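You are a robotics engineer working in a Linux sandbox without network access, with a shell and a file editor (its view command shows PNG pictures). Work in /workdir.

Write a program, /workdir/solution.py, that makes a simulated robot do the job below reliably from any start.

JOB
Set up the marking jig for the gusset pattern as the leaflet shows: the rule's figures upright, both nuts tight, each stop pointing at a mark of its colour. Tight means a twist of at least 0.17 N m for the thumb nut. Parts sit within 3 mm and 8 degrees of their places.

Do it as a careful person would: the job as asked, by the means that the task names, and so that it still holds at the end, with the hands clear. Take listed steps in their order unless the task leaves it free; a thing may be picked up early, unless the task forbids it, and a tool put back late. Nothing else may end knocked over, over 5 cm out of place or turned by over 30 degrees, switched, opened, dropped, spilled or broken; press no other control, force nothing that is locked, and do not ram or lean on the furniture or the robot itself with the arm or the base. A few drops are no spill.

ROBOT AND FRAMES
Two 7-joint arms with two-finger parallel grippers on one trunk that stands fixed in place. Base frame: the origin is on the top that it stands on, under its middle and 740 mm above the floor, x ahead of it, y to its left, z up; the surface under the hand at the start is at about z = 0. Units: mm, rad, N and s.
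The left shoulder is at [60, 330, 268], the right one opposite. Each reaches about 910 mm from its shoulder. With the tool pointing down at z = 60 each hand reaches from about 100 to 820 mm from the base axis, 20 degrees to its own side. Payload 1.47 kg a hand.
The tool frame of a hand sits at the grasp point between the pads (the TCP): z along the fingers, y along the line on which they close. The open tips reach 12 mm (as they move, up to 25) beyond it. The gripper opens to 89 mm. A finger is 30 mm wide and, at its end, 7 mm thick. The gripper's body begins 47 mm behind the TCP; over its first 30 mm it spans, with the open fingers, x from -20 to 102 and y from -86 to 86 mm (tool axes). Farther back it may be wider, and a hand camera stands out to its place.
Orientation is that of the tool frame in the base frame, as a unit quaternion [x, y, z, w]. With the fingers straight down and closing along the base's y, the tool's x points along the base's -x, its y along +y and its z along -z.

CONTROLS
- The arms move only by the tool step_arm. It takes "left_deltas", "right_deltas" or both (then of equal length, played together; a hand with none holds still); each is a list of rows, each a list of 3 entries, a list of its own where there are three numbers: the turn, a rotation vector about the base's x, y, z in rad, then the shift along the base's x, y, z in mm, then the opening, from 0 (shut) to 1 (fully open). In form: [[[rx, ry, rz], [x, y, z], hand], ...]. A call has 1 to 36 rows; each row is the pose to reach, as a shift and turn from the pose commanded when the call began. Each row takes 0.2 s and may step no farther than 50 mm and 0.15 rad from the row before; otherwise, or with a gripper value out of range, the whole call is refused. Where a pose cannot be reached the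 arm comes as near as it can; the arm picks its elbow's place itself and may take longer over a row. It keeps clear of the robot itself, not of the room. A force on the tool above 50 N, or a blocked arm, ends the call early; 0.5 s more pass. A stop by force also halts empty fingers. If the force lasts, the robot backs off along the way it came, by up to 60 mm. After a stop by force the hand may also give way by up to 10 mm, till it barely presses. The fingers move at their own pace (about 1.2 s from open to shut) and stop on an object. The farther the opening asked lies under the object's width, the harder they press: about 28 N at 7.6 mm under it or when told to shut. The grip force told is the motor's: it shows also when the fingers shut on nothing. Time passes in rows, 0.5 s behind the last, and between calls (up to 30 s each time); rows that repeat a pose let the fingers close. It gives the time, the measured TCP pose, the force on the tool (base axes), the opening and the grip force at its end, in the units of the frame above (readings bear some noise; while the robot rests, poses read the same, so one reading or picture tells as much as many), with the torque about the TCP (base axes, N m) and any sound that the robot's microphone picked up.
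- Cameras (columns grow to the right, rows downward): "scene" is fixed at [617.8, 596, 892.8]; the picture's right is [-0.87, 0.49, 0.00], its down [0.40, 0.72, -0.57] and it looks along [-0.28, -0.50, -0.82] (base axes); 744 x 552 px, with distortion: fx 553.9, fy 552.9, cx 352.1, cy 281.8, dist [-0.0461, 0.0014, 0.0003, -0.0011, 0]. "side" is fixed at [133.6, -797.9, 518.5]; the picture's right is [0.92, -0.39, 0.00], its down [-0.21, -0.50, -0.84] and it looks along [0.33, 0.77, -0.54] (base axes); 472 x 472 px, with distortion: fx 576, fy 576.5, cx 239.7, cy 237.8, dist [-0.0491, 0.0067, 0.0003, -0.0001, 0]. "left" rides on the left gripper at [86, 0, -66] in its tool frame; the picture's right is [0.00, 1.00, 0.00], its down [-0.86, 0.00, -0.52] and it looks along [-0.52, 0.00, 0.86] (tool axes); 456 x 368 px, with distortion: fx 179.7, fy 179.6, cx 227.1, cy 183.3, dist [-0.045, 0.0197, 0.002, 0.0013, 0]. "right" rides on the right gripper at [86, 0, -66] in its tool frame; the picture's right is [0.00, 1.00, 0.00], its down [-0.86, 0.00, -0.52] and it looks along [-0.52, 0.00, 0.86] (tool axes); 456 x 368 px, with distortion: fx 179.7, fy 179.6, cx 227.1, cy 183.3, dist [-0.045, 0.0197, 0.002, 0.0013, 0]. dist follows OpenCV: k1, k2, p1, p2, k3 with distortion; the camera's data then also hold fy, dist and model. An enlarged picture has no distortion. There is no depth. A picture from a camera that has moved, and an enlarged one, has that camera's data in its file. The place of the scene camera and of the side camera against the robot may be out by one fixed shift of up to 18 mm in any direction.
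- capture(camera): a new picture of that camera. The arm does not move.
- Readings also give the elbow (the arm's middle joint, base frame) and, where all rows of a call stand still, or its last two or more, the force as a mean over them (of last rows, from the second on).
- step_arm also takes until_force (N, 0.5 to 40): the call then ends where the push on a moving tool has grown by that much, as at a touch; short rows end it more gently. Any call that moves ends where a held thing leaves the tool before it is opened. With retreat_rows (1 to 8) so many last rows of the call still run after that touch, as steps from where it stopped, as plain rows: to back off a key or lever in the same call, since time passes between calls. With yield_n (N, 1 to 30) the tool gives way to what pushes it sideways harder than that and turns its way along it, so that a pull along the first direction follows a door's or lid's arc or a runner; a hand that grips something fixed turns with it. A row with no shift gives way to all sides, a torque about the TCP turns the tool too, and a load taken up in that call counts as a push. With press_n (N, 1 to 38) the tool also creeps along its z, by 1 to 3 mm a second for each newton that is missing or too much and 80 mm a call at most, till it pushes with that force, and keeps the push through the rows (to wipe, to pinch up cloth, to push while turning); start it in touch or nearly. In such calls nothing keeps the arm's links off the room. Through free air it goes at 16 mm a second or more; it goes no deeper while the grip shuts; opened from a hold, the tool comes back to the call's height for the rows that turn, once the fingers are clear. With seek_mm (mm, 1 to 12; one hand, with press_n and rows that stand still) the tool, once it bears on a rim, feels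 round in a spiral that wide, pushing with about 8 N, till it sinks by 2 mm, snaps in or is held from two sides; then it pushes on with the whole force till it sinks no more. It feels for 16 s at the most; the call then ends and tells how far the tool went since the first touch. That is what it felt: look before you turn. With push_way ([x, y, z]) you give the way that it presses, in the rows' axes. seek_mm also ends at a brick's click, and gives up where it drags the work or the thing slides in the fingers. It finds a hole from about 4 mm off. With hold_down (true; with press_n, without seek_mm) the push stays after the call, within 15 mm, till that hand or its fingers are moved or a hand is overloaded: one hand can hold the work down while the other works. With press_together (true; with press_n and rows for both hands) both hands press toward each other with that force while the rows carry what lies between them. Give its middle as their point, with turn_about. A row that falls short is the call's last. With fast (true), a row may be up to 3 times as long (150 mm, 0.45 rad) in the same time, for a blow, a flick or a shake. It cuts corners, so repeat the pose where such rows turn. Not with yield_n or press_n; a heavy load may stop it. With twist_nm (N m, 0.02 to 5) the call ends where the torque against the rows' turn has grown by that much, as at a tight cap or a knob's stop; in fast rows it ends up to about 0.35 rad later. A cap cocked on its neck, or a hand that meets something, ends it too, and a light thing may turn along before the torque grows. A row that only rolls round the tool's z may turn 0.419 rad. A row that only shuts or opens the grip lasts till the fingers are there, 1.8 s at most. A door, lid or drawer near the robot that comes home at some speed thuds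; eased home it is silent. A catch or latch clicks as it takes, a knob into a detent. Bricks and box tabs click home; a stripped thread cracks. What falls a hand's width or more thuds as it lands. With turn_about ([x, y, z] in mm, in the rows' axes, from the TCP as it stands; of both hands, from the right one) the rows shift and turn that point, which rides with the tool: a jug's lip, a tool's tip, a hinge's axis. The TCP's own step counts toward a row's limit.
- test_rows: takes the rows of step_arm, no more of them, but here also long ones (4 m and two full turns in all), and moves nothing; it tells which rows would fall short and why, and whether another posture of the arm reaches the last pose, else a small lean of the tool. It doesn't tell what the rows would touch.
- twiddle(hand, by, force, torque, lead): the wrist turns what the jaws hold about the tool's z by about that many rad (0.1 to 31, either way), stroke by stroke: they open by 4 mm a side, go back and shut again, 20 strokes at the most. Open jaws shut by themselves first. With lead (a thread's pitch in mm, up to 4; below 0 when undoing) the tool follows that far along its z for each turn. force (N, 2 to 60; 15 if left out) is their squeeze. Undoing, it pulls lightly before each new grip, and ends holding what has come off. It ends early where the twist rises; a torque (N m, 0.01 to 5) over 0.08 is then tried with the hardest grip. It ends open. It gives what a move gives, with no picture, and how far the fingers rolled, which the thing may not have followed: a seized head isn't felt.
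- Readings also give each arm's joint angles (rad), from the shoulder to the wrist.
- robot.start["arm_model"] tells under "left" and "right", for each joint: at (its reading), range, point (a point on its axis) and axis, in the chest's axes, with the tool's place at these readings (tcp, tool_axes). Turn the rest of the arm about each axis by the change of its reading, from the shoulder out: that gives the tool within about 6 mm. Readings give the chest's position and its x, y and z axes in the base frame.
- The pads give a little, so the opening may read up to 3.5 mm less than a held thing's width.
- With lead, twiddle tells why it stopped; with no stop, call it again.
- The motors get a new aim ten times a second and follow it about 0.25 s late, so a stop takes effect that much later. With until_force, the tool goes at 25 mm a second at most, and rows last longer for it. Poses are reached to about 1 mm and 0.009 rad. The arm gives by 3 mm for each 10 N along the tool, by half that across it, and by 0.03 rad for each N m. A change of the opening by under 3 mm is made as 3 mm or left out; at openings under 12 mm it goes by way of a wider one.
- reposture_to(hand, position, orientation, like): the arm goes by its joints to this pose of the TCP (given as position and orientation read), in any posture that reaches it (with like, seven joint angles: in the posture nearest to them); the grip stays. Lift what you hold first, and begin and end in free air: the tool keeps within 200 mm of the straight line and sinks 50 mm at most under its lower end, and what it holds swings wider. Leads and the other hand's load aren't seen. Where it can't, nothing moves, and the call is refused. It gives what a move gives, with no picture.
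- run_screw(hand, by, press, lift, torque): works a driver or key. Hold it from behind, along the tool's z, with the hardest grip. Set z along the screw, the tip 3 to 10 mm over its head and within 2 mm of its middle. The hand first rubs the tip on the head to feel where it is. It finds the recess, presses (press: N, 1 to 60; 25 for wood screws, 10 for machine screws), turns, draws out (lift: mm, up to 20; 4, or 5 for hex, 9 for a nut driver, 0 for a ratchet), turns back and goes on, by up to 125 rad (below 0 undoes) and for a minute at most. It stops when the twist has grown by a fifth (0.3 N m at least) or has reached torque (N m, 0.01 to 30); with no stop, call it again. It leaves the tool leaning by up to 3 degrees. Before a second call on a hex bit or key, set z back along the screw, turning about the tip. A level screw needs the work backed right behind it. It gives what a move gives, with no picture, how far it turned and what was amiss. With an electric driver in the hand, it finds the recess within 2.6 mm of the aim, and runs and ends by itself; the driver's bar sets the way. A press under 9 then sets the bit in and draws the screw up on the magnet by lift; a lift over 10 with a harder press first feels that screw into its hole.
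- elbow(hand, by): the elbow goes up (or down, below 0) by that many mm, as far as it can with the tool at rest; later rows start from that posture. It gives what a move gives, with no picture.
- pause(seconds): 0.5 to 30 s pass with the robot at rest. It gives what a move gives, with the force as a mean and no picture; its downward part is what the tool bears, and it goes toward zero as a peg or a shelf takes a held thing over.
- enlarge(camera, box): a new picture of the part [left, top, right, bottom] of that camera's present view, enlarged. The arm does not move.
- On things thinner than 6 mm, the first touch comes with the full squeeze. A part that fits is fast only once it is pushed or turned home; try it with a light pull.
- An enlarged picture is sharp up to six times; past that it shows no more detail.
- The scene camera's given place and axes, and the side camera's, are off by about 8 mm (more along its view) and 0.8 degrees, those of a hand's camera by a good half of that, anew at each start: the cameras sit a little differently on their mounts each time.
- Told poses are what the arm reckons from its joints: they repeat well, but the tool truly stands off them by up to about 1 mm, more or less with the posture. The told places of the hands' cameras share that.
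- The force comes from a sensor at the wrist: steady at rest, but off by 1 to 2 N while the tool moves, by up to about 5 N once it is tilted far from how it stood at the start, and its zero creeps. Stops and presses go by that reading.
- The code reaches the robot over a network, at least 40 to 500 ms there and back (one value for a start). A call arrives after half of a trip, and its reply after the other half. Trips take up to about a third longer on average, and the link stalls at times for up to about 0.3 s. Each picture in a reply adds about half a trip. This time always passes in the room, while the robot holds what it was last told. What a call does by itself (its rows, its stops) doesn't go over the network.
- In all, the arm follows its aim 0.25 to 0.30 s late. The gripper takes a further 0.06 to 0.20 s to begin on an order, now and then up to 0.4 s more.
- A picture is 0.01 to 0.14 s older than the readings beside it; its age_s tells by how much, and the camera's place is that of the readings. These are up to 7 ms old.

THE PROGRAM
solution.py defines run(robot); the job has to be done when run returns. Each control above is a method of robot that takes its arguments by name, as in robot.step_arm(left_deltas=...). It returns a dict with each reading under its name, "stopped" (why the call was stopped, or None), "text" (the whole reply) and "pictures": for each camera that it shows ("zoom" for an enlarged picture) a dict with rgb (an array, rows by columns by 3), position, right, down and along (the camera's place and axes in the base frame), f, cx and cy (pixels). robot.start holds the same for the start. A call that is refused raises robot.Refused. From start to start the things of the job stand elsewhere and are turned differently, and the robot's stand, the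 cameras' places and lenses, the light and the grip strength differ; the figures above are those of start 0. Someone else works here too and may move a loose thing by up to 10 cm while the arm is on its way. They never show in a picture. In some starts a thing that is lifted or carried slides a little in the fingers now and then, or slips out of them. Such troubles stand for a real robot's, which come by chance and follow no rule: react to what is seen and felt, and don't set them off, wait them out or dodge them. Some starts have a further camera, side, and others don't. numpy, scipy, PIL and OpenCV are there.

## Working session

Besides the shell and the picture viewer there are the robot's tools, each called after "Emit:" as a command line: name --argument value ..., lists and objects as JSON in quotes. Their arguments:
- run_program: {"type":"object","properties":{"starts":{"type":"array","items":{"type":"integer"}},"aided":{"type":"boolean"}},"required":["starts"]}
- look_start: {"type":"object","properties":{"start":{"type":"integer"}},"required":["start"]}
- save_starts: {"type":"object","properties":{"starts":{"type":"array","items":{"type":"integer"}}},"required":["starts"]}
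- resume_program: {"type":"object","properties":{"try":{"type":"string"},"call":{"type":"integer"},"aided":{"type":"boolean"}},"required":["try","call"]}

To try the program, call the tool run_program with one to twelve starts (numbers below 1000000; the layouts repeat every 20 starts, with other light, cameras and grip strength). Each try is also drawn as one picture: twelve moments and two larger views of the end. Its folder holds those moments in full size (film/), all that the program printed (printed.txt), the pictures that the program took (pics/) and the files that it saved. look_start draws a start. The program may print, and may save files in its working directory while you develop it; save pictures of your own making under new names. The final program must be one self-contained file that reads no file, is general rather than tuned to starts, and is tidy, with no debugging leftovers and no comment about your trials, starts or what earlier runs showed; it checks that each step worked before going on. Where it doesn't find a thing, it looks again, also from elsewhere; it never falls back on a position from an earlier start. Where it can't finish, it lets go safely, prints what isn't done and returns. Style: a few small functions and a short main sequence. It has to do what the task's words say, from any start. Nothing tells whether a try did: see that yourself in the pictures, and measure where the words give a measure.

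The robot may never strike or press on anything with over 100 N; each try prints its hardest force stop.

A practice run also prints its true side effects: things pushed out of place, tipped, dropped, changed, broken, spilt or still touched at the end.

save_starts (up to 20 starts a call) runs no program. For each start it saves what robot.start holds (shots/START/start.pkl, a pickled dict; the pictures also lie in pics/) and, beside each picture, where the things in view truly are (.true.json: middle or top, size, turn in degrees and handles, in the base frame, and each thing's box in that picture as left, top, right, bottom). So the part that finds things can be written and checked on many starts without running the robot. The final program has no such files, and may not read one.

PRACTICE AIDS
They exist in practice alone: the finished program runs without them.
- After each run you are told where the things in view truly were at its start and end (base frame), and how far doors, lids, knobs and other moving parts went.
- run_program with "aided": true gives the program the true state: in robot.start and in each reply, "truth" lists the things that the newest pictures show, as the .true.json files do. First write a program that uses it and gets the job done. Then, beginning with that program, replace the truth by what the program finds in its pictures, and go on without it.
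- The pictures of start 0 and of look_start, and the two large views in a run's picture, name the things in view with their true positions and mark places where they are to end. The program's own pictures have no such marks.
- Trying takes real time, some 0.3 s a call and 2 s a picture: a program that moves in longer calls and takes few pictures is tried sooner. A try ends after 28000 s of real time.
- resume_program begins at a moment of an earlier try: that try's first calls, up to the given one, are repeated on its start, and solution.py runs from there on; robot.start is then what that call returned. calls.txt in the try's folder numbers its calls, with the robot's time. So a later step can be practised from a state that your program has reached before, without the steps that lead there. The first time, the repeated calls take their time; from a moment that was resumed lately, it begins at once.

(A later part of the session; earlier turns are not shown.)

View /tmp/m0.png

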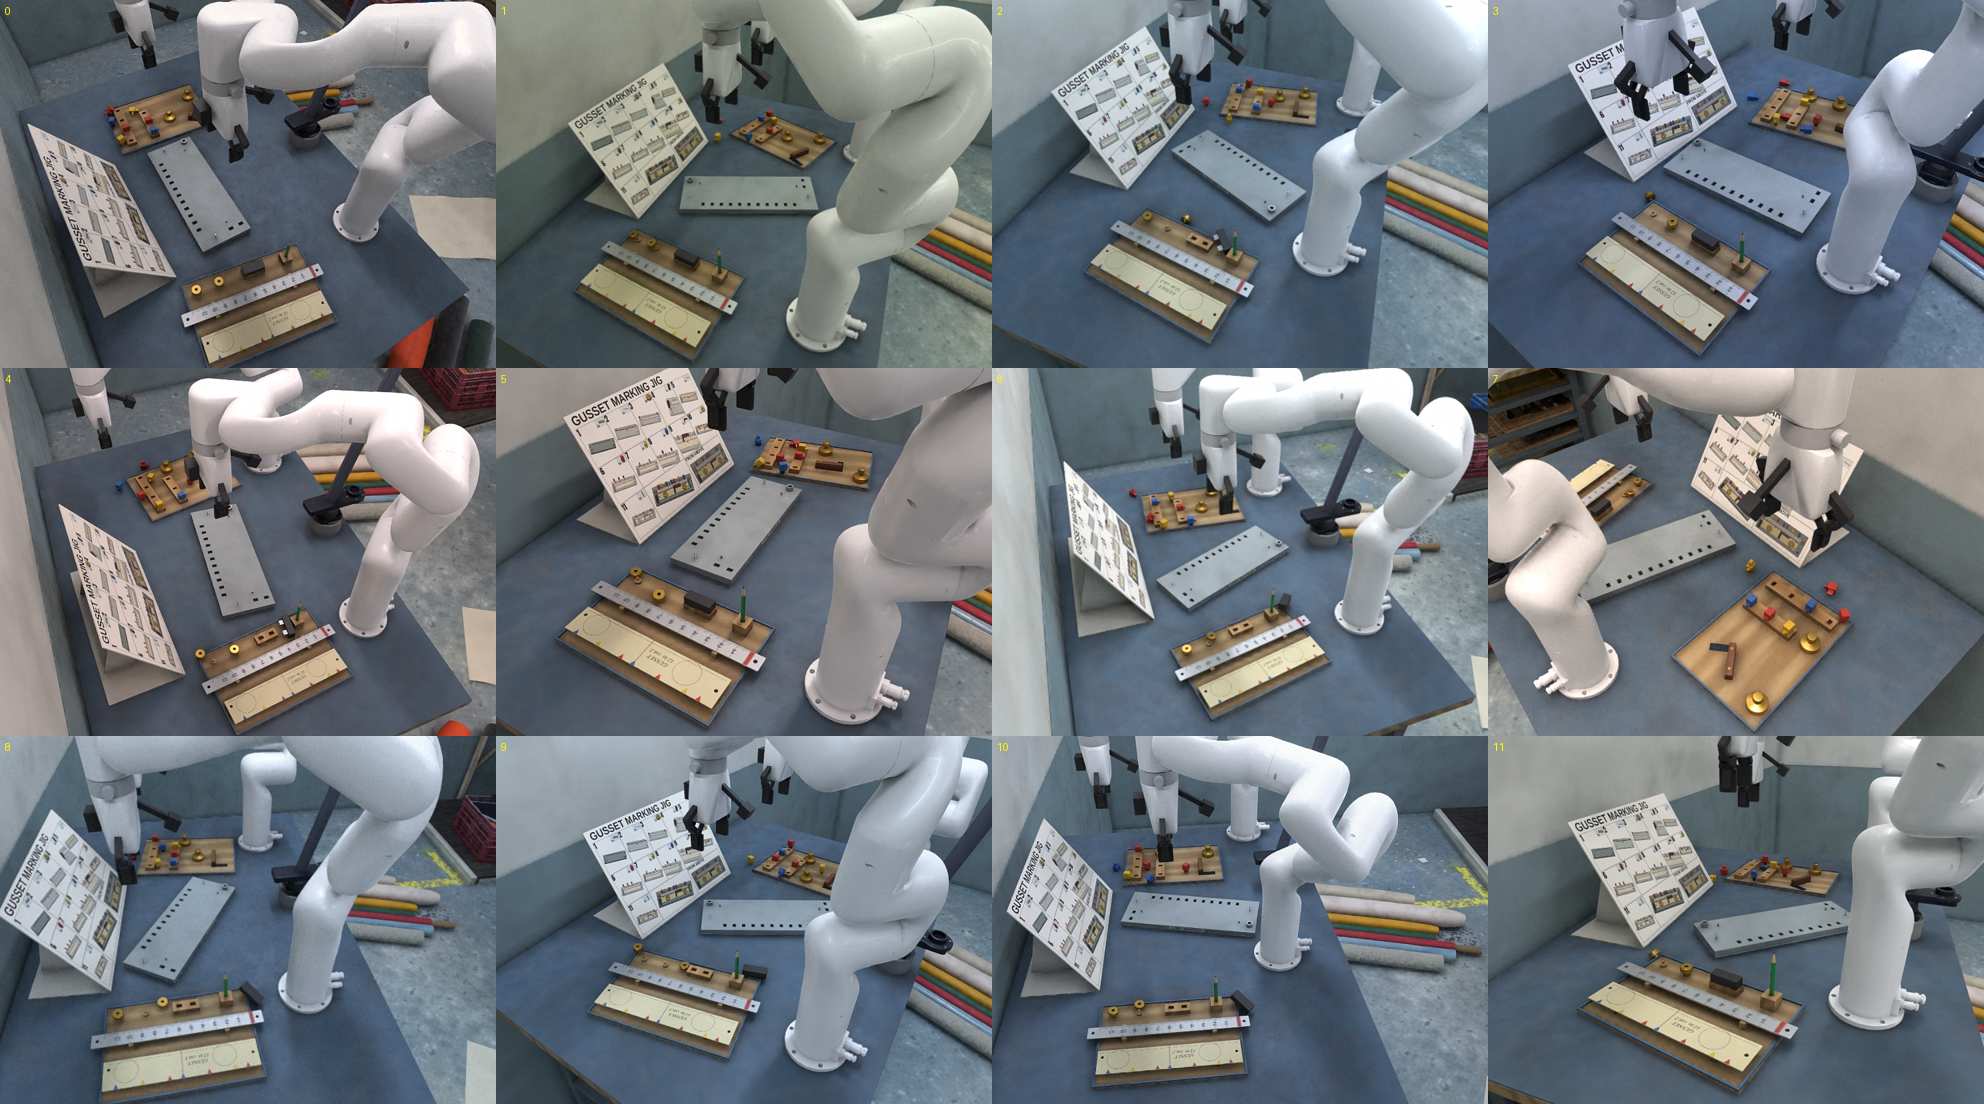

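View /tmp/m1.png

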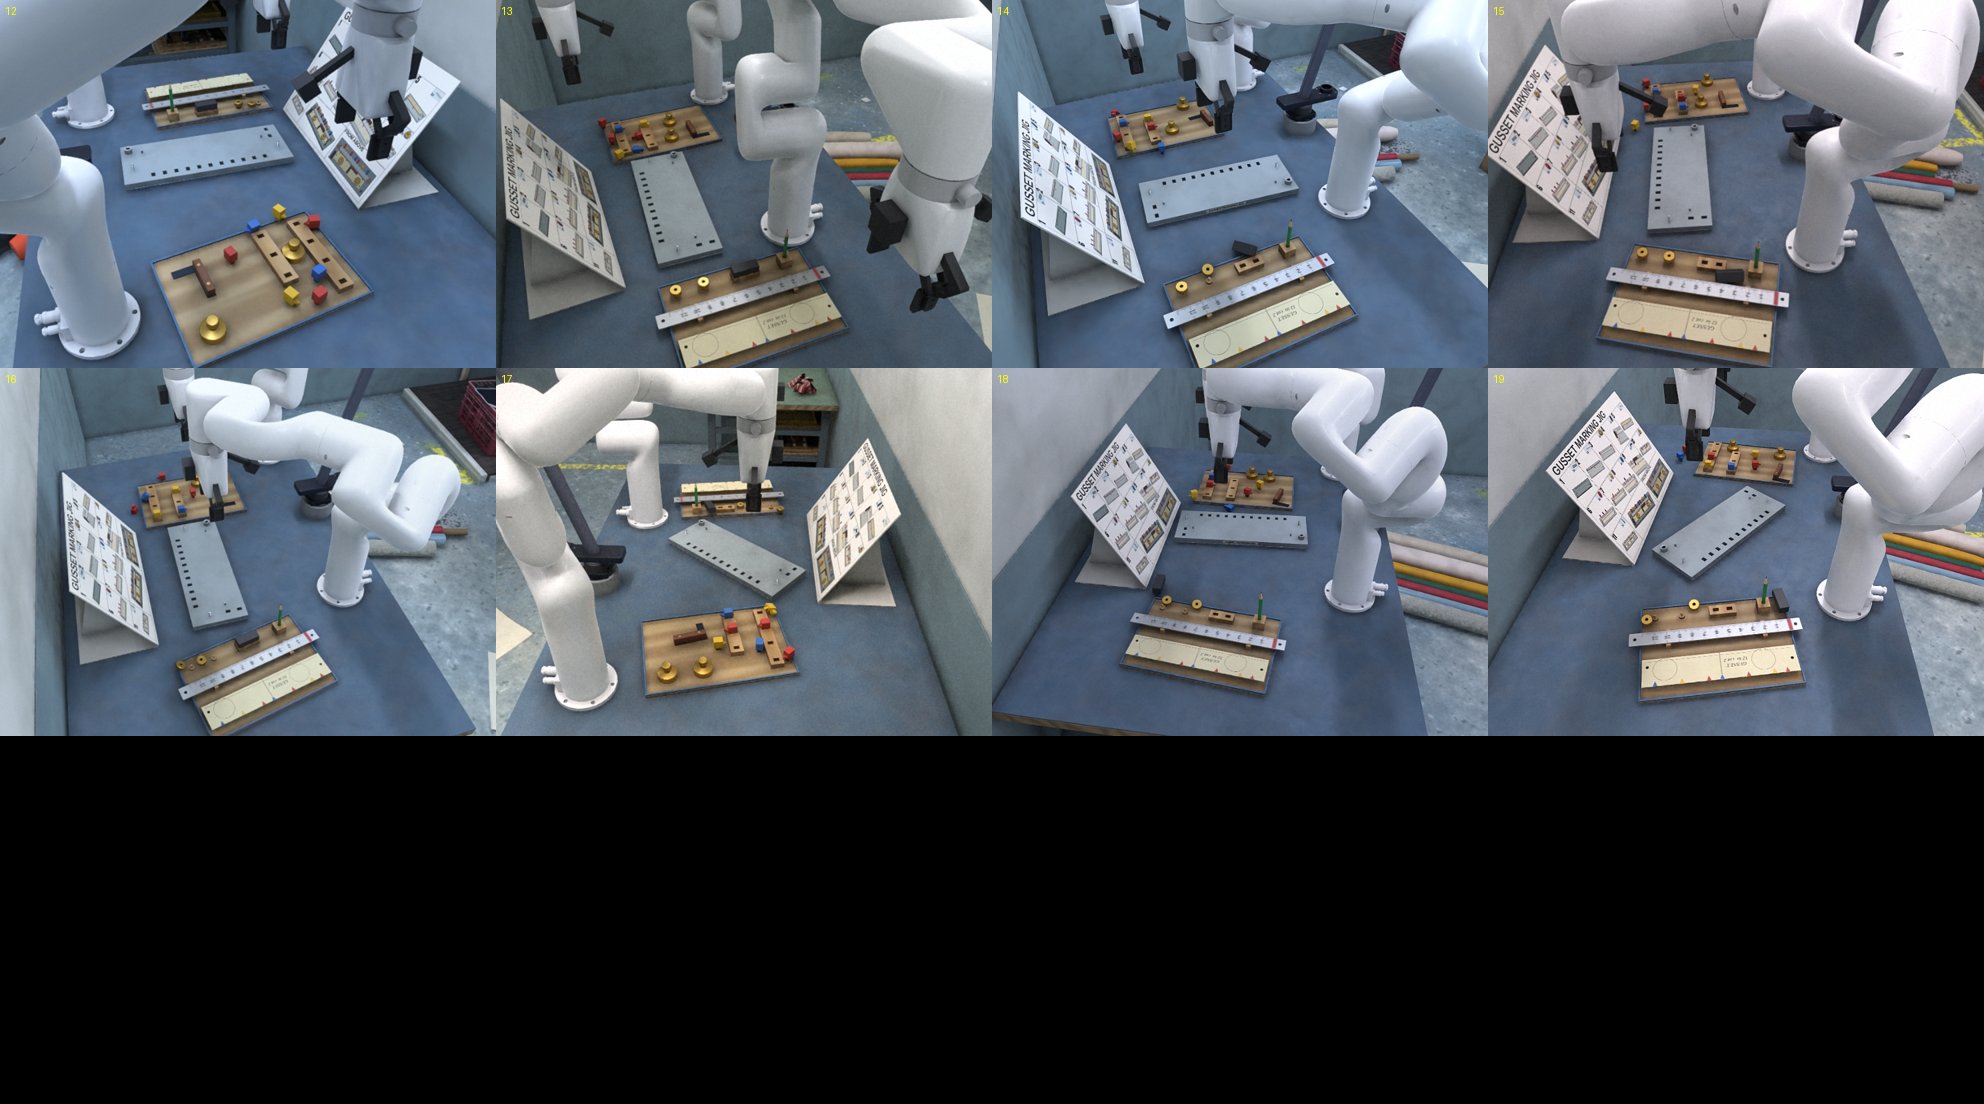

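```bash
cd /workdir; cat > /tmp/a.py <<'EOF'
import pickle, json, glob, numpy as np
for i in range(20):
    T={}
    for f in glob.glob(f'shots/{i}/pics/*.true.json'):
        for t in json.load(open(f))['things']:
            T[(t['name'],tuple(t['centre']))]=t
    sh={'marking jig':'J','gusset pattern':'P','inch rule':'R','end fence':'F','short pencil':'pen','try square':'SQ','brass weight':'W','thumb nut':'N'}
    print(i,'; '.join(f"{sh.get(n,n[0])} {int(c[0])},{int(c[1])},{int(c[2])} y{int(t['yaw'])}"+(f" T{t['tilt']}" if t['tilt'] else '') for (n,c),t in sorted(T.items())))
EOF
python3 /tmp/a.py
cat > solution.py <<'EOF'
import numpy as np
def run(robot):
    for b in ([100,0,370,270],[120,70,240,160],[170,50,290,140],[220,10,340,100],[150,120,270,210],[200,90,320,180],[240,60,360,150],[220,140,320,215],[270,105,370,180],[170,180,250,240]):
        robot.enlarge(camera='scene', box=b)
EOF
```

```text
0 b 416,-239,25 y-93; b 524,-343,23 y143; W 250,-348,25 y-103; W 347,-285,25 y-66; F 385,315,24 y-99; P 425,448,22 y-9; R 414,371,23 y-9; J 400,20,18 y-90; r 413,-289,25 y-93; r 489,-293,25 y-93; r 514,-400,21 y177 T42; pen 296,328,61 y-99; N 474,301,20 y-99; SQ 253,-263,17 y-127; y 441,-369,15 y145 T90; y 519,-257,23 y-72
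1 b 440,-375,25 y-108; b 442,-251,23 y-23; W 212,-345,25 y-108; W 321,-311,25 y-49; F 378,309,24 y-95; P 408,445,22 y-5; R 402,367,23 y-5; J 336,23,18 y24; r 383,-304,25 y-108; r 425,-422,25 y-108; r 601,-336,8 y-66 T90; pen 288,316,61 y-95; N 482,298,15 y41 T11; SQ 239,-220,17 y-123; y 394,-390,23 y-34; y 545,-202,16 y175
2 b 362,-160,25 y-81; b 453,-247,25 y-81; W 236,-322,25 y-81; W 316,-269,25 y74; F 275,394,21 y81 T84; P 364,541,22 y-9; R 352,464,23 y-9; J 332,148,18 y155; r 326,-213,23 y-74; r 445,-318,23 y53; r 546,-150,16 y104; pen 234,422,61 y-99; N 383,355,12 y171 T90; SQ 226,-222,17 y-81; y 378,-259,25 y-81; y 437,-89,16 y-148 T180
3 b 349,-16,15 y4 T90; b 564,-78,8 y67 T90; W 325,-177,25 y9; W 418,-167,25 y116; F 316,462,24 y-90; P 337,600,22 y0; R 336,522,23 y0; J 363,258,18 y2; r 337,-51,23 y180; r 424,-35,15 y-15 T90; r 529,-209,8 y6 T90; pen 226,462,61 y-90; N 406,461,20 y-90; SQ 248,-90,17 y0; y 402,-109,25 y-80; y 429,12,23 y-162
4 b 370,-246,25 y-81; b 547,-367,16 y139; W 275,-422,25 y52; W 378,-401,25 y-107; F 267,291,18 y172 T90; P 332,435,22 y5; R 339,357,23 y5; J 316,20,18 y-96; r 323,-305,23 y-102; r 442,-443,16 y73 T180; r 486,-297,23 y-80; pen 235,287,61 y-85; N 414,304,20 y-85; SQ 220,-309,17 y-146; y 443,-359,23 y143; y 445,-234,25 y-81
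5 b 410,-245,23 y-45; b 550,-377,16 y34 T180; W 215,-308,25 y50; W 348,-411,25 y86; F 346,298,24 y-93; P 372,435,22 y-3; R 369,358,23 y-3; J 400,20,18 y-90; r 392,-318,25 y-79; r 433,-282,23 y-85; r 442,-403,15 y-170 T90; pen 256,302,61 y-93; N 429,309,15 y73 T11; SQ 314,-347,17 y14; y 401,-367,25 y-79; y 486,-245,21 y11 T42
6 b 365,-184,23 y-105; b 452,-318,25 y-96; W 255,-339,25 y-89; W 314,-257,25 y26; F 232,240,19 y-39 T13; P 363,421,22 y10; R 377,344,23 y10; J 328,36,18 y-157; r 381,-261,25 y-96; r 488,-243,22 y175 T44; r 511,-422,15 y-158 T90; pen 280,265,61 y-80; N 446,284,15 y-51 T10; SQ 223,-244,17 y-95; y 396,-335,23 y-174; y 457,-192,23 y122
7 b 403,-425,25 y-83; b 490,-515,25 y-83; W 266,-597,25 y-25; W 433,-572,25 y-50; F 307,56,24 y-72; P 283,193,22 y18; R 307,119,23 y18; J 329,-157,18 y169; r 408,-475,25 y-83; r 534,-571,23 y147; r 577,-500,8 y-165 T90; pen 221,28,61 y-72; N 406,77,15 y122 T11; SQ 273,-485,17 y-137; y 414,-524,25 y-83; y 479,-341,16 y113 T180
8 b 351,-202,25 y-96; b 393,-308,23 y83; W 272,-245,25 y10; W 312,-346,25 y63; F 191,336,21 y42 T21; P 351,483,22 y3; R 355,405,23 y3; J 329,70,18 y-120; r 345,-252,25 y-96; r 411,-359,25 y-96; r 489,-285,16 y-6 T180; pen 248,340,61 y-87; N 389,328,14 y-113 T3; SQ 203,-227,17 y-96; y 340,-301,25 y-96; y 404,-216,23 y13
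9 b 409,-196,27 y177 T39; b 463,-324,25 y-92; W 333,-232,25 y-48; W 374,-354,25 y-30; F 255,238,15 y109; P 351,446,22 y13; R 368,370,23 y13; J 333,16,18 y33; r 388,-271,25 y-92; r 464,-274,25 y-92; r 470,-406,27 y-106; pen 275,287,61 y-77; N 405,310,14 y84; SQ 244,-257,17 y-92; y 307,-298,23 y-163; y 546,-233,16 y70
10 b 397,-36,20 y131 T38; b 507,-135,16 y139 T180; W 204,-181,25 y-60; W 364,-210,25 y-166; F 180,504,21 y-136 T22; P 351,637,22 y-1; R 350,559,23 y-1; J 277,141,18 y166; r 279,-87,23 y-42; r 412,-107,23 y124; r 435,-213,25 y-91; pen 239,500,61 y-91; N 418,480,14 y-116 T4; SQ 216,-99,17 y-91; y 360,-162,25 y-91; y 465,-56,23 y-112
11 b 409,-316,15 y-34 T90; b 414,-202,23 y179; W 248,-334,25 y68; W 346,-355,25 y-153; F 301,371,24 y-103; P 352,501,22 y-13; R 334,425,23 y-13; J 267,89,18 y41; r 328,-271,23 y-88; r 426,-370,23 y91; r 530,-246,16 y-93 T180; pen 213,392,61 y-103; N 389,351,20 y-103; SQ 260,-218,17 y-123; y 374,-306,25 y-95; y 545,-173,8 y88 T90
12 b 343,-215,23 y-74 T10; b 425,-346,23 y111; W 227,-398,25 y-81; W 400,-283,25 y164; F 360,249,24 y-87; P 373,388,22 y3; R 377,310,23 y3; J 316,57,18 y180; r 287,-265,23 y-157; r 407,-389,23 y112; r 456,-232,23 y-100; pen 271,244,61 y-87; N 450,254,20 y-87; SQ 216,-297,17 y-81; y 361,-383,23 y28; y 407,-197,27 y27
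13 b 342,-80,15 y-2 T90; b 378,-176,25 y-87; W 227,-191,25 y160; W 239,-107,25 y3; F 205,438,24 y-88; P 221,577,22 y2; R 223,499,23 y2; J 300,170,18 y-90; r 336,-138,22 y99 T90; r 408,-133,23 y174; r 421,-229,27 y-51; pen 115,436,61 y-88; N 294,441,20 y-88; SQ 155,-127,17 y-87; y 303,-180,25 y-87; y 393,-53,23 y-63
14 b 422,-40,16 y-11; b 496,-189,25 y-92; W 297,-237,25 y103; W 368,-119,25 y-103; F 350,388,20 y46 T45; P 376,564,22 y1; R 379,486,23 y1; J 334,176,18 y175; r 422,-136,25 y-92; r 508,-282,13 y69 T108; r 531,-136,23 y22; pen 270,423,61 y-89; N 445,405,16 y-69 T22; SQ 271,-135,17 y95; y 420,-186,25 y-92; y 504,-68,25 y35 T19
15 b 334,-208,25 y-85; b 418,-301,25 y-85; W 255,-375,25 y157; W 280,-245,25 y119; F 253,393,21 y84 T51; P 339,492,22 y-14; R 320,417,23 y-14; J 350,70,18 y-90; r 338,-258,25 y-85; r 448,-226,23 y5; r 460,-360,23 y121; pen 198,385,61 y-104; N 373,341,20 y-104; SQ 193,-261,17 y-85; y 296,-303,23 y172; y 479,-132,16 y158
16 b 412,-80,25 y-90; b 519,-184,21 y0 T42; W 263,-221,25 y-90; W 338,-221,25 y-90; F 353,436,24 y-78; P 345,576,22 y12; R 361,499,23 y12; J 400,170,18 y-90; r 365,-152,23 y-176; r 450,-275,16 y88; r 556,-144,16 y151 T180; pen 265,418,61 y-78; N 473,457,14 y20; SQ 268,-120,17 y-90; y 412,-180,25 y-90; y 488,-80,25 y-90
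17 b 334,-127,25 y-76; b 412,-213,23 y-179; W 223,-299,25 y-76; W 296,-281,25 y-76; F 252,362,24 y-159 T6; P 295,519,22 y10; R 308,442,23 y10; J 340,130,18 y141; r 346,-175,25 y-76; r 420,-157,25 y-76; r 472,-243,23 y-44; pen 210,365,61 y-80; N 347,402,14 y172; SQ 252,-175,17 y-160; y 327,-217,23 y101; y 435,-95,20 y29 T90
18 b 415,-33,8 y-13 T90; b 489,-180,25 y-90; W 301,-227,25 y-75; W 363,-239,25 y-2; F 540,376,15 y2; P 401,600,22 y-6; R 393,522,23 y-6; J 361,89,18 y-177; r 361,-101,23 y-114; r 452,-279,16 y-70; r 489,-130,25 y-90; pen 277,475,61 y-96; N 431,434,17 y-54 T28; SQ 247,-101,17 y-104; y 333,-158,23 y58; y 536,-54,27 y116
19 b 359,-163,25 y-95; b 539,-225,16 y-137; W 207,-276,25 y62; W 370,-309,25 y1; F 209,370,22 y18; P 323,541,22 y13; R 340,465,23 y13; J 362,119,18 y54; r 284,-190,23 y-77; r 431,-220,25 y-95; r 534,-279,16 y55; pen 246,382,61 y-77; N 398,394,16 y-71 T20; SQ 196,-165,17 y-105; y 294,-254,23 y88; y 435,-170,25 y-95
```

Emit:
run_program --starts '[5]'

```text
start 5: the program ran to its end; ended at 6 s after 10 calls; force stops 0; side effects: none; picture: runs/003_start5/film.png
truly, at the start (base frame, mm): marking jig middle [400.0, 20.0, 18.0], turned -90.0 degrees; gusset pattern middle [372.0, 435.0, 22.0], turned -3.0 degrees; inch rule middle [369.0, 358.0, 23.0], turned -3.0 degrees; end fence middle [346.0, 298.0, 24.0], turned -93.0 degrees; short pencil middle [256.0, 302.0, 61.0], turned -93.0 degrees; try square middle [314.0, -347.0, 17.0], turned 14.0 degrees; brass weight middle [215.0, -308.0, 25.0], turned 50.0 degrees; brass weight middle [348.0, -411.0, 25.0], turned 86.0 degrees; red notch stop middle [392.0, -318.0, 25.0], turned -79.0 degrees; yellow notch stop middle [486.0, -245.0, 21.0], turned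 11.0 degrees; red notch stop middle [442.0, -403.0, 15.0], turned -170.0 degrees; blue notch stop middle [410.0, -245.0, 23.0], turned -45.0 degrees; red notch stop middle [433.0, -282.0, 23.0], turned -85.0 degrees; yellow notch stop middle [401.0, -367.0, 25.0], turned -79.0 degrees; blue notch stop middle [550.0, -377.0, 16.0], turned 34.0 degrees; thumb nut middle [429.0, 309.0, 15.0], turned 73.0 degrees
truly, at the end (base frame, mm): marking jig middle [400.0, 20.0, 18.0], turned -90.0 degrees; gusset pattern middle [372.0, 435.0, 22.0], turned -3.0 degrees; inch rule middle [369.0, 358.0, 23.0], turned -3.0 degrees; end fence middle [346.0, 298.0, 24.0], turned -93.0 degrees; short pencil middle [256.0, 302.0, 61.0], turned -93.0 degrees; try square middle [314.0, -347.0, 17.0], turned 14.0 degrees; brass weight middle [215.0, -308.0, 25.0], turned 50.0 degrees; brass weight middle [348.0, -411.0, 25.0], turned 86.0 degrees; red notch stop middle [392.0, -318.0, 25.0], turned -79.0 degrees; yellow notch stop middle [486.0, -245.0, 21.0], turned 11.0 degrees; red notch stop middle [442.0, -403.0, 15.0], turned -170.0 degrees; blue notch stop middle [410.0, -245.0, 23.0], turned -45.0 degrees; red notch stop middle [433.0, -282.0, 23.0], turned -85.0 degrees; yellow notch stop middle [401.0, -367.0, 25.0], turned -79.0 degrees; blue notch stop middle [550.0, -377.0, 16.0], turned 34.0 degrees; thumb nut middle [429.0, 309.0, 15.0], turned 73.0 degrees
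```

```bash
cd /workdir; cat > mont.py <<'EOF'
import sys
from PIL import Image, ImageDraw
def mont(files,out,cols=2,scale=1.0):
    ims=[Image.open(f).convert('RGB') for f in files]
    w=int(max(i.width for i in ims)*scale); h=int(max(i.height for i in ims)*scale)
    M=Image.new('RGB',(w*cols,h*((len(ims)+cols-1)//cols)))
    for k,(im,f) in enumerate(zip(ims,files)):
        im=im.resize((int(im.width*scale),int(im.height*scale)),Image.LANCZOS)
        ImageDraw.Draw(im).text((3,3),f.split('/')[-1],fill=(255,255,0))
        M.paste(im,(w*(k%cols),h*(k//cols)))
    M.save(out)
if __name__=='__main__':
    mont(sys.argv[4:],sys.argv[1],int(sys.argv[2]),float(sys.argv[3]))
EOF
python3 mont.py /tmp/m.png 2 1 runs/003_start5/pics/00{1,2,3,4}_zoom.png; python3 mont.py /tmp/m2.png 2 1 runs/003_start5/pics/0{05,06,07,08,09,10}_zoom.png
```

```text
Traceback (most recent call last):
  File "/workdir/mont.py", line 13, in <module>
    mont(sys.argv[4:],sys.argv[1],int(sys.argv[2]),float(sys.argv[3]))
    ~~~~^^^^^^^^^^^^^^^^^^^^^^^^^^^^^^^^^^^^^^^^^^^^^^^^^^^^^^^^^^^^^^
  File "/workdir/mont.py", line 4, in mont
    ims=[Image.open(f).convert('RGB') for f in files]
         ~~~~~~~~~~^^^
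FileNotFoundError: [Errno 2] No such file or directory: 'runs/003_start5/pics/010_zoom.png'
```

View /tmp/m.png

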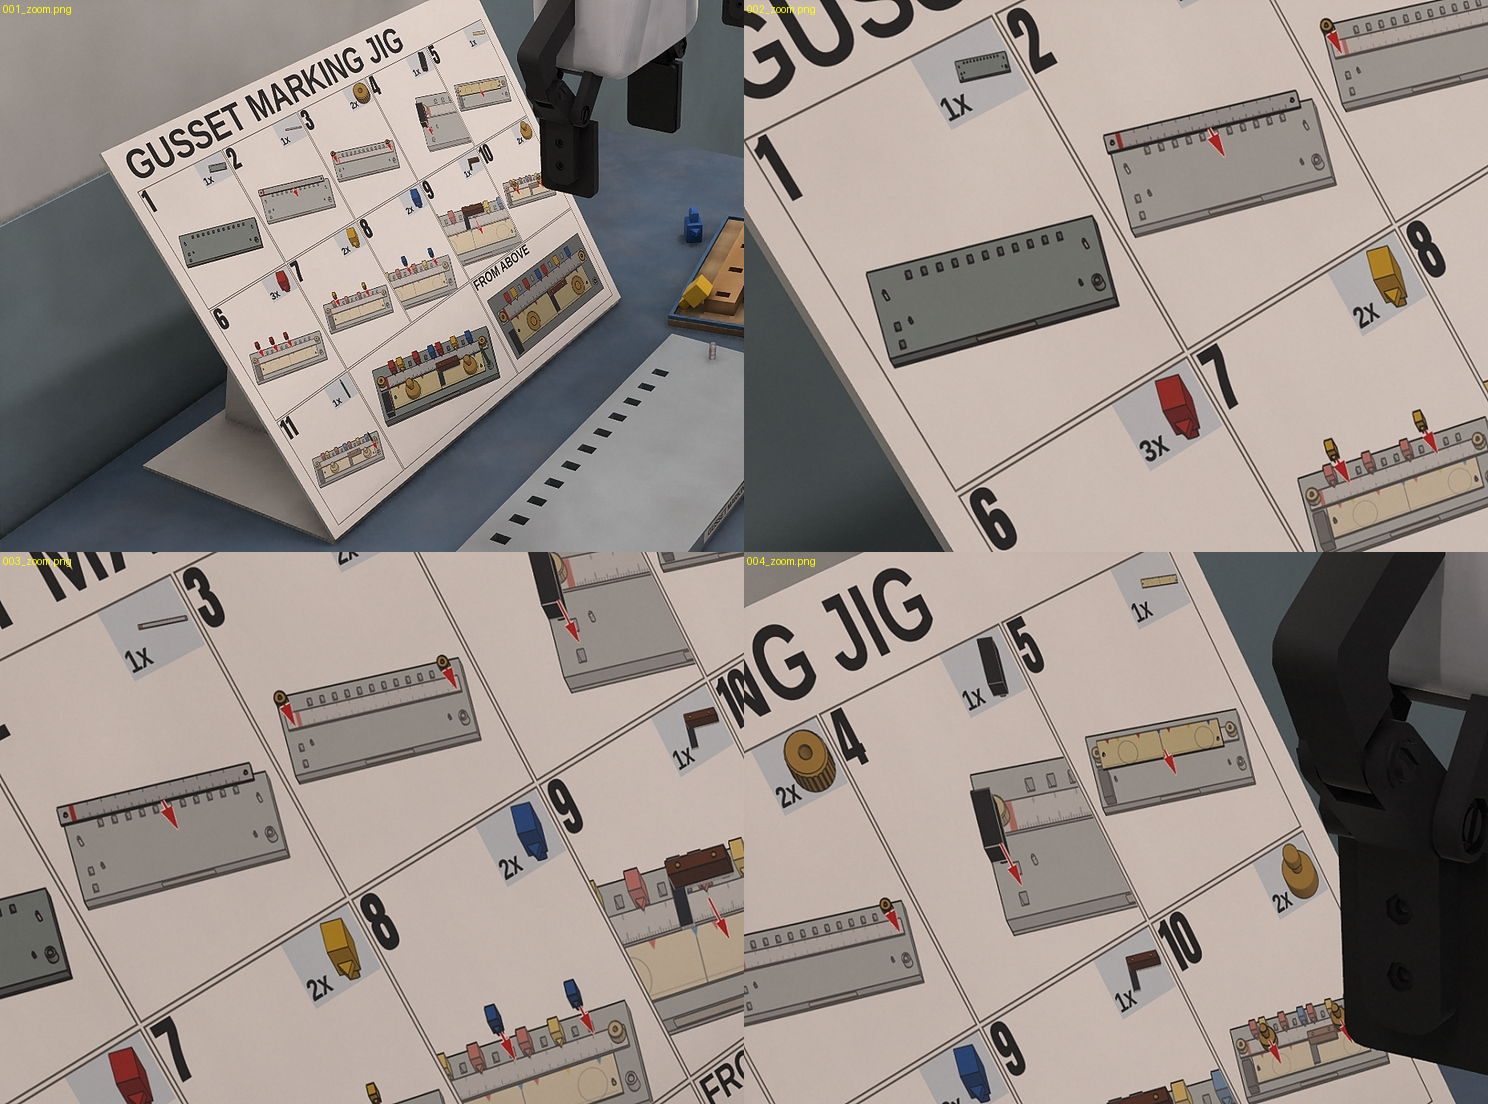

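View /tmp/m2.png

```text
The path /tmp/m2.png does not exist. Please provide a valid path.
```

```bash
cd /workdir; ls runs/003_start5/pics/; python3 mont.py /tmp/m2.png 2 1 runs/003_start5/pics/0{06,07,08,09}_zoom.png
```

```text
000_left.json
000_left.png
000_right.json
000_right.png
000_scene.json
000_scene.png
000_side.json
000_side.png
001_zoom.json
001_zoom.png
002_zoom.json
002_zoom.png
003_zoom.json
003_zoom.png
004_zoom.json
004_zoom.png
005_zoom.json
005_zoom.png
006_zoom.json
006_zoom.png
007_zoom.json
007_zoom.png
008_zoom.json
008_zoom.png
009_zoom.json
009_zoom.png
011_zoom.json
011_zoom.png
```

View /tmp/m2.png

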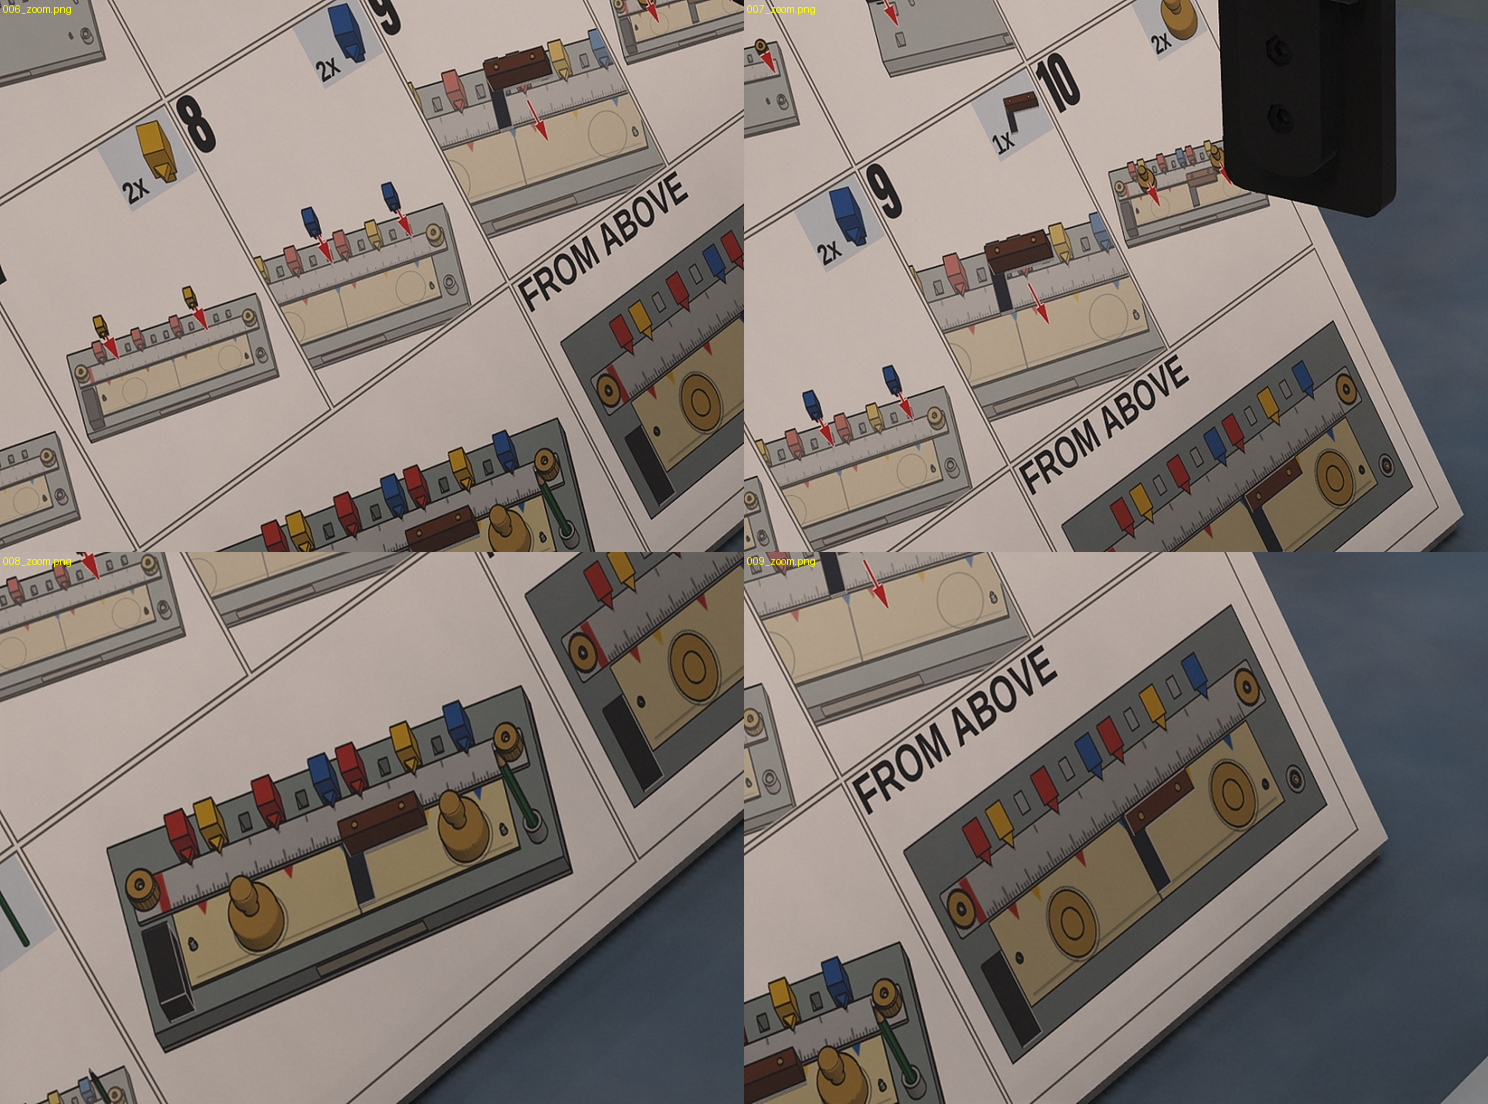

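```bash
cd /workdir
cat > devlib.py <<'EOF'
import numpy as np, time, pickle
from scipy.spatial.transform import Rotation as Rot
def pose(r,h):
    T=np.eye(4); T[:3,:3]=Rot.from_quat(r[h+'_orientation']).as_matrix(); T[:3,3]=r[h+'_position']; return T
def down(p,yaw=0,tilt=0):
    T=np.eye(4); T[:3,:3]=Rot.from_euler('z',yaw,degrees=True).as_matrix()@np.diag([-1,1,-1.])@Rot.from_euler('y',tilt,degrees=True).as_matrix(); T[:3,3]=p; return T
class Bot:
    def __init__(s,robot):
        s.robot=robot; s.r=robot.start; s.cmd={h:pose(s.r,h) for h in('left','right')}; s.open={h:s.r[h+'_width']/89 for h in s.cmd}; s.log=[]
    def move(s,h,T,op=None,step=40,**kw):
        A=s.cmd[h]; rv=Rot.from_matrix(T[:3,:3]@A[:3,:3].T).as_rotvec(); d=T[:3,3]-A[:3,3]
        if op is not None: s.open[h]=op
        n=int(max(1,np.ceil(np.linalg.norm(d)/step),np.ceil(np.linalg.norm(rv)/0.14)))
        rows=[[list(rv*k/n),list(d*k/n),min(1,s.open[h])] for k in range(1,n+1)]
        t=time.time(); s.r=s.robot.step_arm(**{h+'_deltas':rows},**kw)
        s.cmd[h]=T.copy() if not s.r['stopped'] else pose(s.r,h)
        print('move',h,n,'real %.2f'%(time.time()-t),s.r['stopped'],s.r[h+'_position'],s.r[h+'_contact_force'],s.r[h+'_width'],list(s.r['pictures']))
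        return s.r
    def snap(s,h,box=None,tag=''):
        t=time.time(); r=s.robot.capture(camera=h) if box is None else s.robot.enlarge(camera=h,box=[float(b) for b in box])
        p=dict(r['pictures'][h if box is None else 'zoom']); p['hand']=h; p['tool']=pose(s.r,h) if h in s.cmd else None; p['tag']=tag; p['truth']=r.get('truth'); p['width']=s.r.get(h+'_width')
        s.log.append(p); print('snap',h,box,'real %.2f'%(time.time()-t)); return p
    def zoom_at(s,h,X,half,tag=''):
        T=pose(s.r,h); c=T[:3,3]+T[:3,:3]@[86,0,-66]; Rc=T[:3,:3]@np.array([[0,1,0],[-.8566,0,-.516],[-.516,0,.8566]]).T
        q=Rc.T@(np.array(X)-c); u,v=227.1+179.7*q[0]/q[2],183.3+179.7*q[1]/q[2]; w=max(38,179.7*half/q[2]); hh=w*368/456
        u=np.clip(u,w,456-w); v=np.clip(v,hh,368-hh)
        return s.snap(h,[u-w,v-hh,u+w,v+hh],tag)
    def save(s,n='log.pkl'):
        pickle.dump(s.log,open(n,'wb'))
EOF
cat devlib.py > solution.py; cat >> solution.py <<'EOF'
def run(robot):
    b=Bot(robot)
    r=b.move('left',down([400,130,200]))
    print(r['text']); print(r.keys())
    b.snap('left')
    r=robot.enlarge(camera='left',box=[100,100,200,180]); print(r['text'], r.keys())
    print(robot.test_rows(left_deltas=[[[0,0,0],[0,-500,0],1],[[0,0,0],[0,-900,0],1]]))
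    b.move('left',down([400,130,120]))
    b.snap('left')
    b.zoom_at('left',[400,170,15],60)
    b.move('left',down([400,130,120]),op=0.3)
    b.zoom_at('left',[400,130,120],40)
    b.move('left',down([400,130,120]),op=0.0)
    b.zoom_at('left',[400,130,120],40)
    b.snap('scene',[300,180,424,280])
    b.snap('side',[170,130,330,290])
    b.save()
EOF
```

```text
(no output)
```

Emit:
run_program --starts '[0]' --aided true

```text
start 0: the program ran to its end; ended at 11 s after 13 calls; force stops 0; side effects: none; picture: runs/004_start0/film.png
truly, at the start (base frame, mm): marking jig middle [400.0, 20.0, 18.0], turned -90.0 degrees; gusset pattern middle [425.0, 448.0, 22.0], turned -9.0 degrees; inch rule middle [414.0, 371.0, 23.0], turned -9.0 degrees; end fence middle [385.0, 315.0, 24.0], turned -99.0 degrees; short pencil middle [296.0, 328.0, 61.0], turned -99.0 degrees; try square middle [253.0, -263.0, 17.0], turned -127.0 degrees; brass weight middle [250.0, -348.0, 25.0], turned -103.0 degrees; brass weight middle [347.0, -285.0, 25.0], turned -66.0 degrees; red notch stop middle [413.0, -289.0, 25.0], turned -93.0 degrees; yellow notch stop middle [519.0, -257.0, 23.0], turned -72.0 degrees; red notch stop middle [514.0, -400.0, 21.0], turned 177.0 degrees; blue notch stop middle [416.0, -239.0, 25.0], turned -93.0 degrees; red notch stop middle [489.0, -293.0, 25.0], turned -93.0 degrees; yellow notch stop middle [441.0, -369.0, 15.0], turned 145.0 degrees; blue notch stop middle [524.0, -343.0, 23.0], turned 143.0 degrees; thumb nut middle [474.0, 301.0, 20.0], turned -99.0 degrees
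truly, at the end (base frame, mm): marking jig middle [400.0, 20.0, 18.0], turned -90.0 degrees; gusset pattern middle [425.0, 448.0, 22.0], turned -9.0 degrees; inch rule middle [414.0, 371.0, 23.0], turned -9.0 degrees; end fence middle [385.0, 315.0, 24.0], turned -99.0 degrees; short pencil middle [296.0, 328.0, 61.0], turned -99.0 degrees; try square middle [253.0, -263.0, 17.0], turned -127.0 degrees; brass weight middle [250.0, -348.0, 25.0], turned -103.0 degrees; brass weight middle [347.0, -285.0, 25.0], turned -66.0 degrees; red notch stop middle [413.0, -289.0, 25.0], turned -93.0 degrees; yellow notch stop middle [519.0, -257.0, 23.0], turned -72.0 degrees; red notch stop middle [514.0, -400.0, 21.0], turned 177.0 degrees; blue notch stop middle [416.0, -239.0, 25.0], turned -93.0 degrees; red notch stop middle [489.0, -293.0, 25.0], turned -93.0 degrees; yellow notch stop middle [441.0, -369.0, 15.0], turned 145.0 degrees; blue notch stop middle [524.0, -343.0, 23.0], turned 143.0 degrees; thumb nut middle [474.0, 301.0, 20.0], turned -99.0 degrees
op_z': [9.0, 39.0]}, {'name': 'short pencil', 'centre': [296.0, 328.0, 61.0], 'size': [8.0, 8.0, 108.0], 'yaw': -99.0, 'tilt': 0, 'foot_top_z': [7.0, 115.0]}, {'name': 'try square', 'centre': [253.0, -263.0, 17.0], 'size': [76.0, 54.0, 19.0], 'yaw': -127.0, 'tilt': 0, 'foot_top_z': [7.0, 26.0]}, {'name': 'brass weight', 'centre': [250.0, -348.0, 25.0], 'size': [42.0, 42.0, 36.0], 'yaw': -103.0, 'tilt': 0, 'foot_top_z': [7.0, 43.0]}, {'name': 'brass weight', 'centre': [347.0, -285.0, 25.0], 'size': [42.0, 42.0, 36.0], 'yaw': -66.0, 'tilt': 0, 'foot_top_z': [7.0, 43.0]}, {'name': 'red notch stop', 'centre': [413.0, -289.0, 25.0], 'size': [16.0, 29.0, 32.0], 'yaw': -93.0, 'tilt': 0, 'foot_top_z': [9.0, 41.0]}, {'name':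 'yellow notch stop', 'centre': [519.0, -257.0, 23.0], 'size': [16.0, 29.0, 32.0], 'yaw': -72.0, 'tilt': 0, 'foot_top_z': [7.0, 39.0]}, {'name': 'red notch stop', 'centre': [514.0, -400.0, 21.0], 'size': [16.0, 29.0, 32.0], 'yaw': 177.0, 'tilt': 42, 'foot_top_z': [3.0, 38.0]}, {'name': 'blue notch stop', 'centre': [416.0, -239.0, 25.0], 'size': [16.0, 29.0, 32.0], 'yaw': -93.0, 'tilt': 0, 'foot_top_z': [9.0, 41.0]}, {'name': 'red notch stop', 'centre': [489.0, -293.0, 25.0], 'size': [16.0, 29.0, 32.0], 'yaw': -93.0, 'tilt': 0, 'foot_top_z': [9.0, 41.0]}, {'name': 'yellow notch stop', 'centre': [441.0, -369.0, 15.0], 'size': [16.0, 29.0, 32.0], 'yaw': 145.0, 'tilt': 90, 'foot_top_z': [7.0, 23.0]}, {'name': 'blue notch stop', 'centre': [524.0, -343.0, 23.0], 'size': [16.0, 29.0, 32.0], 'yaw': 143.0, 'tilt': 0, 'foot_top_z': [7.0, 39.0]}, {'name': 'thumb nut', 'centre': [474.0, 301.0, 20.0], 'size': [24.0, 24.0, 14.0], 'yaw': -99.0, 'tilt': 0, 'foot_top_z': [13.0, 27.0]}], 'pictures': {}}
move left 2 real 0.89 None [399.5, 130.4, 119.6] [-0.2, 0.2, 0.0] 88.8 []
snap left None real 0.51
snap left [np.float64(207.70438627875689), np.float64(124.74820815056685), np.float64(320.63768123607514), np.float64(215.88735846699913)] real 0.50
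move left 1 real 1.45 None [399.6, 130.1, 120.0] [-0.1, 0.0, 0.2] 27.2 []
snap left [np.float64(155.83702011511303), np.float64(196.93688782152375), np.float64(298.0075535512965), np.float64(311.67100252440866)] real 0.80
move left 1 real 1.16 None [399.6, 130.1, 120.0] [-0.1, 0.0, 0.3] 0.0 []
snap left [np.float64(155.83702011511303), np.float64(196.93688782152375), np.float64(298.0075535512965), np.float64(311.67100252440866)] real 0.53
snap scene [300, 180, 424, 280] real 0.93
snap side [170, 130, 330, 290] real 0.79
```

```bash
cd /workdir; d=$(ls -d runs/* | tail -1); ls $d $d/pics; cut -c1-600 $d/printed.txt
```

```text
runs/004_start0:
calls.txt
film
film.png
log.pkl
pics
printed.txt
solution.py

runs/004_start0/pics:
000_left.json
000_left.png
000_right.json
000_right.png
000_scene.json
000_scene.png
000_side.json
000_side.png
002_left.json
002_left.png
003_zoom.json
003_zoom.png
006_left.json
006_left.png
007_zoom.json
007_zoom.png
010_zoom.json
010_zoom.png
012_zoom.json
012_zoom.png
013_zoom.json
013_zoom.png
014_zoom.json
014_zoom.png
move left 4 real 1.16 None [399.9, 129.8, 199.9] [0.1, 0.3, 0.3] 88.8 []
time_s: 1.6
left_position: [399.9, 129.8, 199.9]
left_orientation: [0.0, 1.0, 0.0, -0.001]
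left_contact_force: [0.1, 0.3, 0.3]
left_moment: [-0.04, 0.0, 0.01]
left_width: 88.8
left_gripper_force: 0.0
left_joint angles: [1.063, -0.248, -0.504, 2.353, -0.14, 1.012, -2.494]
left_elbow: [69.1, 365.9, 563.1]
right_position: [401.4, -230.2, 317.0]
right_orientation: [0.0, 1.0, -0.001, 0.0]
right_contact_force: [0.0, 0.0, 0.1]
right_moment: [0.0, 0.0, 0.0]
right_width: 88.8
right_gripper_force: 0.1
right_joint angles: [1.339, -0.656, -0.775, 2.168, -0.443, 1.489, -2.423]
right_elbow: [60.9, -484.0, 522.9]
left joints allow a turn about the tool's z of: [1.222, -5.76]
chest position: [0.1, 0.1, 268.1]
chest axes: [[1.0, 0.0, 0.0], [0.0, 1.0, 0.0], [0.0, 0.0, 1.0]]
dict_keys(['stopped', 'text', 'time_s', 'left_position', 'left_orientation', 'left_contact_force', 'left_moment', 'left_width', 'left_gripper_force', 'left_joint angles', 'left_elbow', 'right_position', 'right_orientation', 'right_contact_force', 'right_moment', 'right_width', 'right_gripper_force', 'right_joint angles', 'right_elbow', "left joints allow a turn about the tool's z of", 'chest position', 'chest axes', 'truth', 'pictures'])
snap left None real 0.59
4.40 times; it has an f, cx and cy of its own dict_keys(['stopped', 'text', '4.40 times; it has an f, cx and cy of its own', 'truth', 'pictures'])
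{'stopped': None, 'text': 'left hand would fall short: row 1, 2 (row 1: the arm would meet the other arm; short by 269.0 mm and 0.0 rad; no clear posture reaches the last pose from here)', 'left hand would fall short': 'row 1, 2 (row 1: the arm would meet the other arm; short by 269.0 mm and 0.0 rad; no clear posture reaches the last pose from here)', 'truth': [{'name': 'marking jig', 'centre': [400.0, 20.0, 18.0], 'size': [380.0, 144.0, 35.0], 'yaw': -90.0, 'tilt': 0, 'foot_top_z': [0.0, 35.0]}, {'name': 'gusset pattern', 'centre': [425.0, 448.0, 22.0], 'size': [305.0, 58.0, 2.0], 'yaw': -9.0
move left 2 real 0.89 None [399.5, 130.4, 119.6] [-0.2, 0.2, 0.0] 88.8 []
snap left None real 0.51
snap left [np.float64(207.70438627875689), np.float64(124.74820815056685), np.float64(320.63768123607514), np.float64(215.88735846699913)] real 0.50
move left 1 real 1.45 None [399.6, 130.1, 120.0] [-0.1, 0.0, 0.2] 27.2 []
snap left [np.float64(155.83702011511303), np.float64(196.93688782152375), np.float64(298.0075535512965), np.float64(311.67100252440866)] real 0.80
move left 1 real 1.16 None [399.6, 130.1, 120.0] [-0.1, 0.0, 0.3] 0.0 []
snap left [np.float64(155.83702011511303), np.float64(196.93688782152375), np.float64(298.0075535512965), np.float64(311.67100252440866)] real 0.53
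snap scene [300, 180, 424, 280] real 0.93
snap side [170, 130, 330, 290] real 0.79
```

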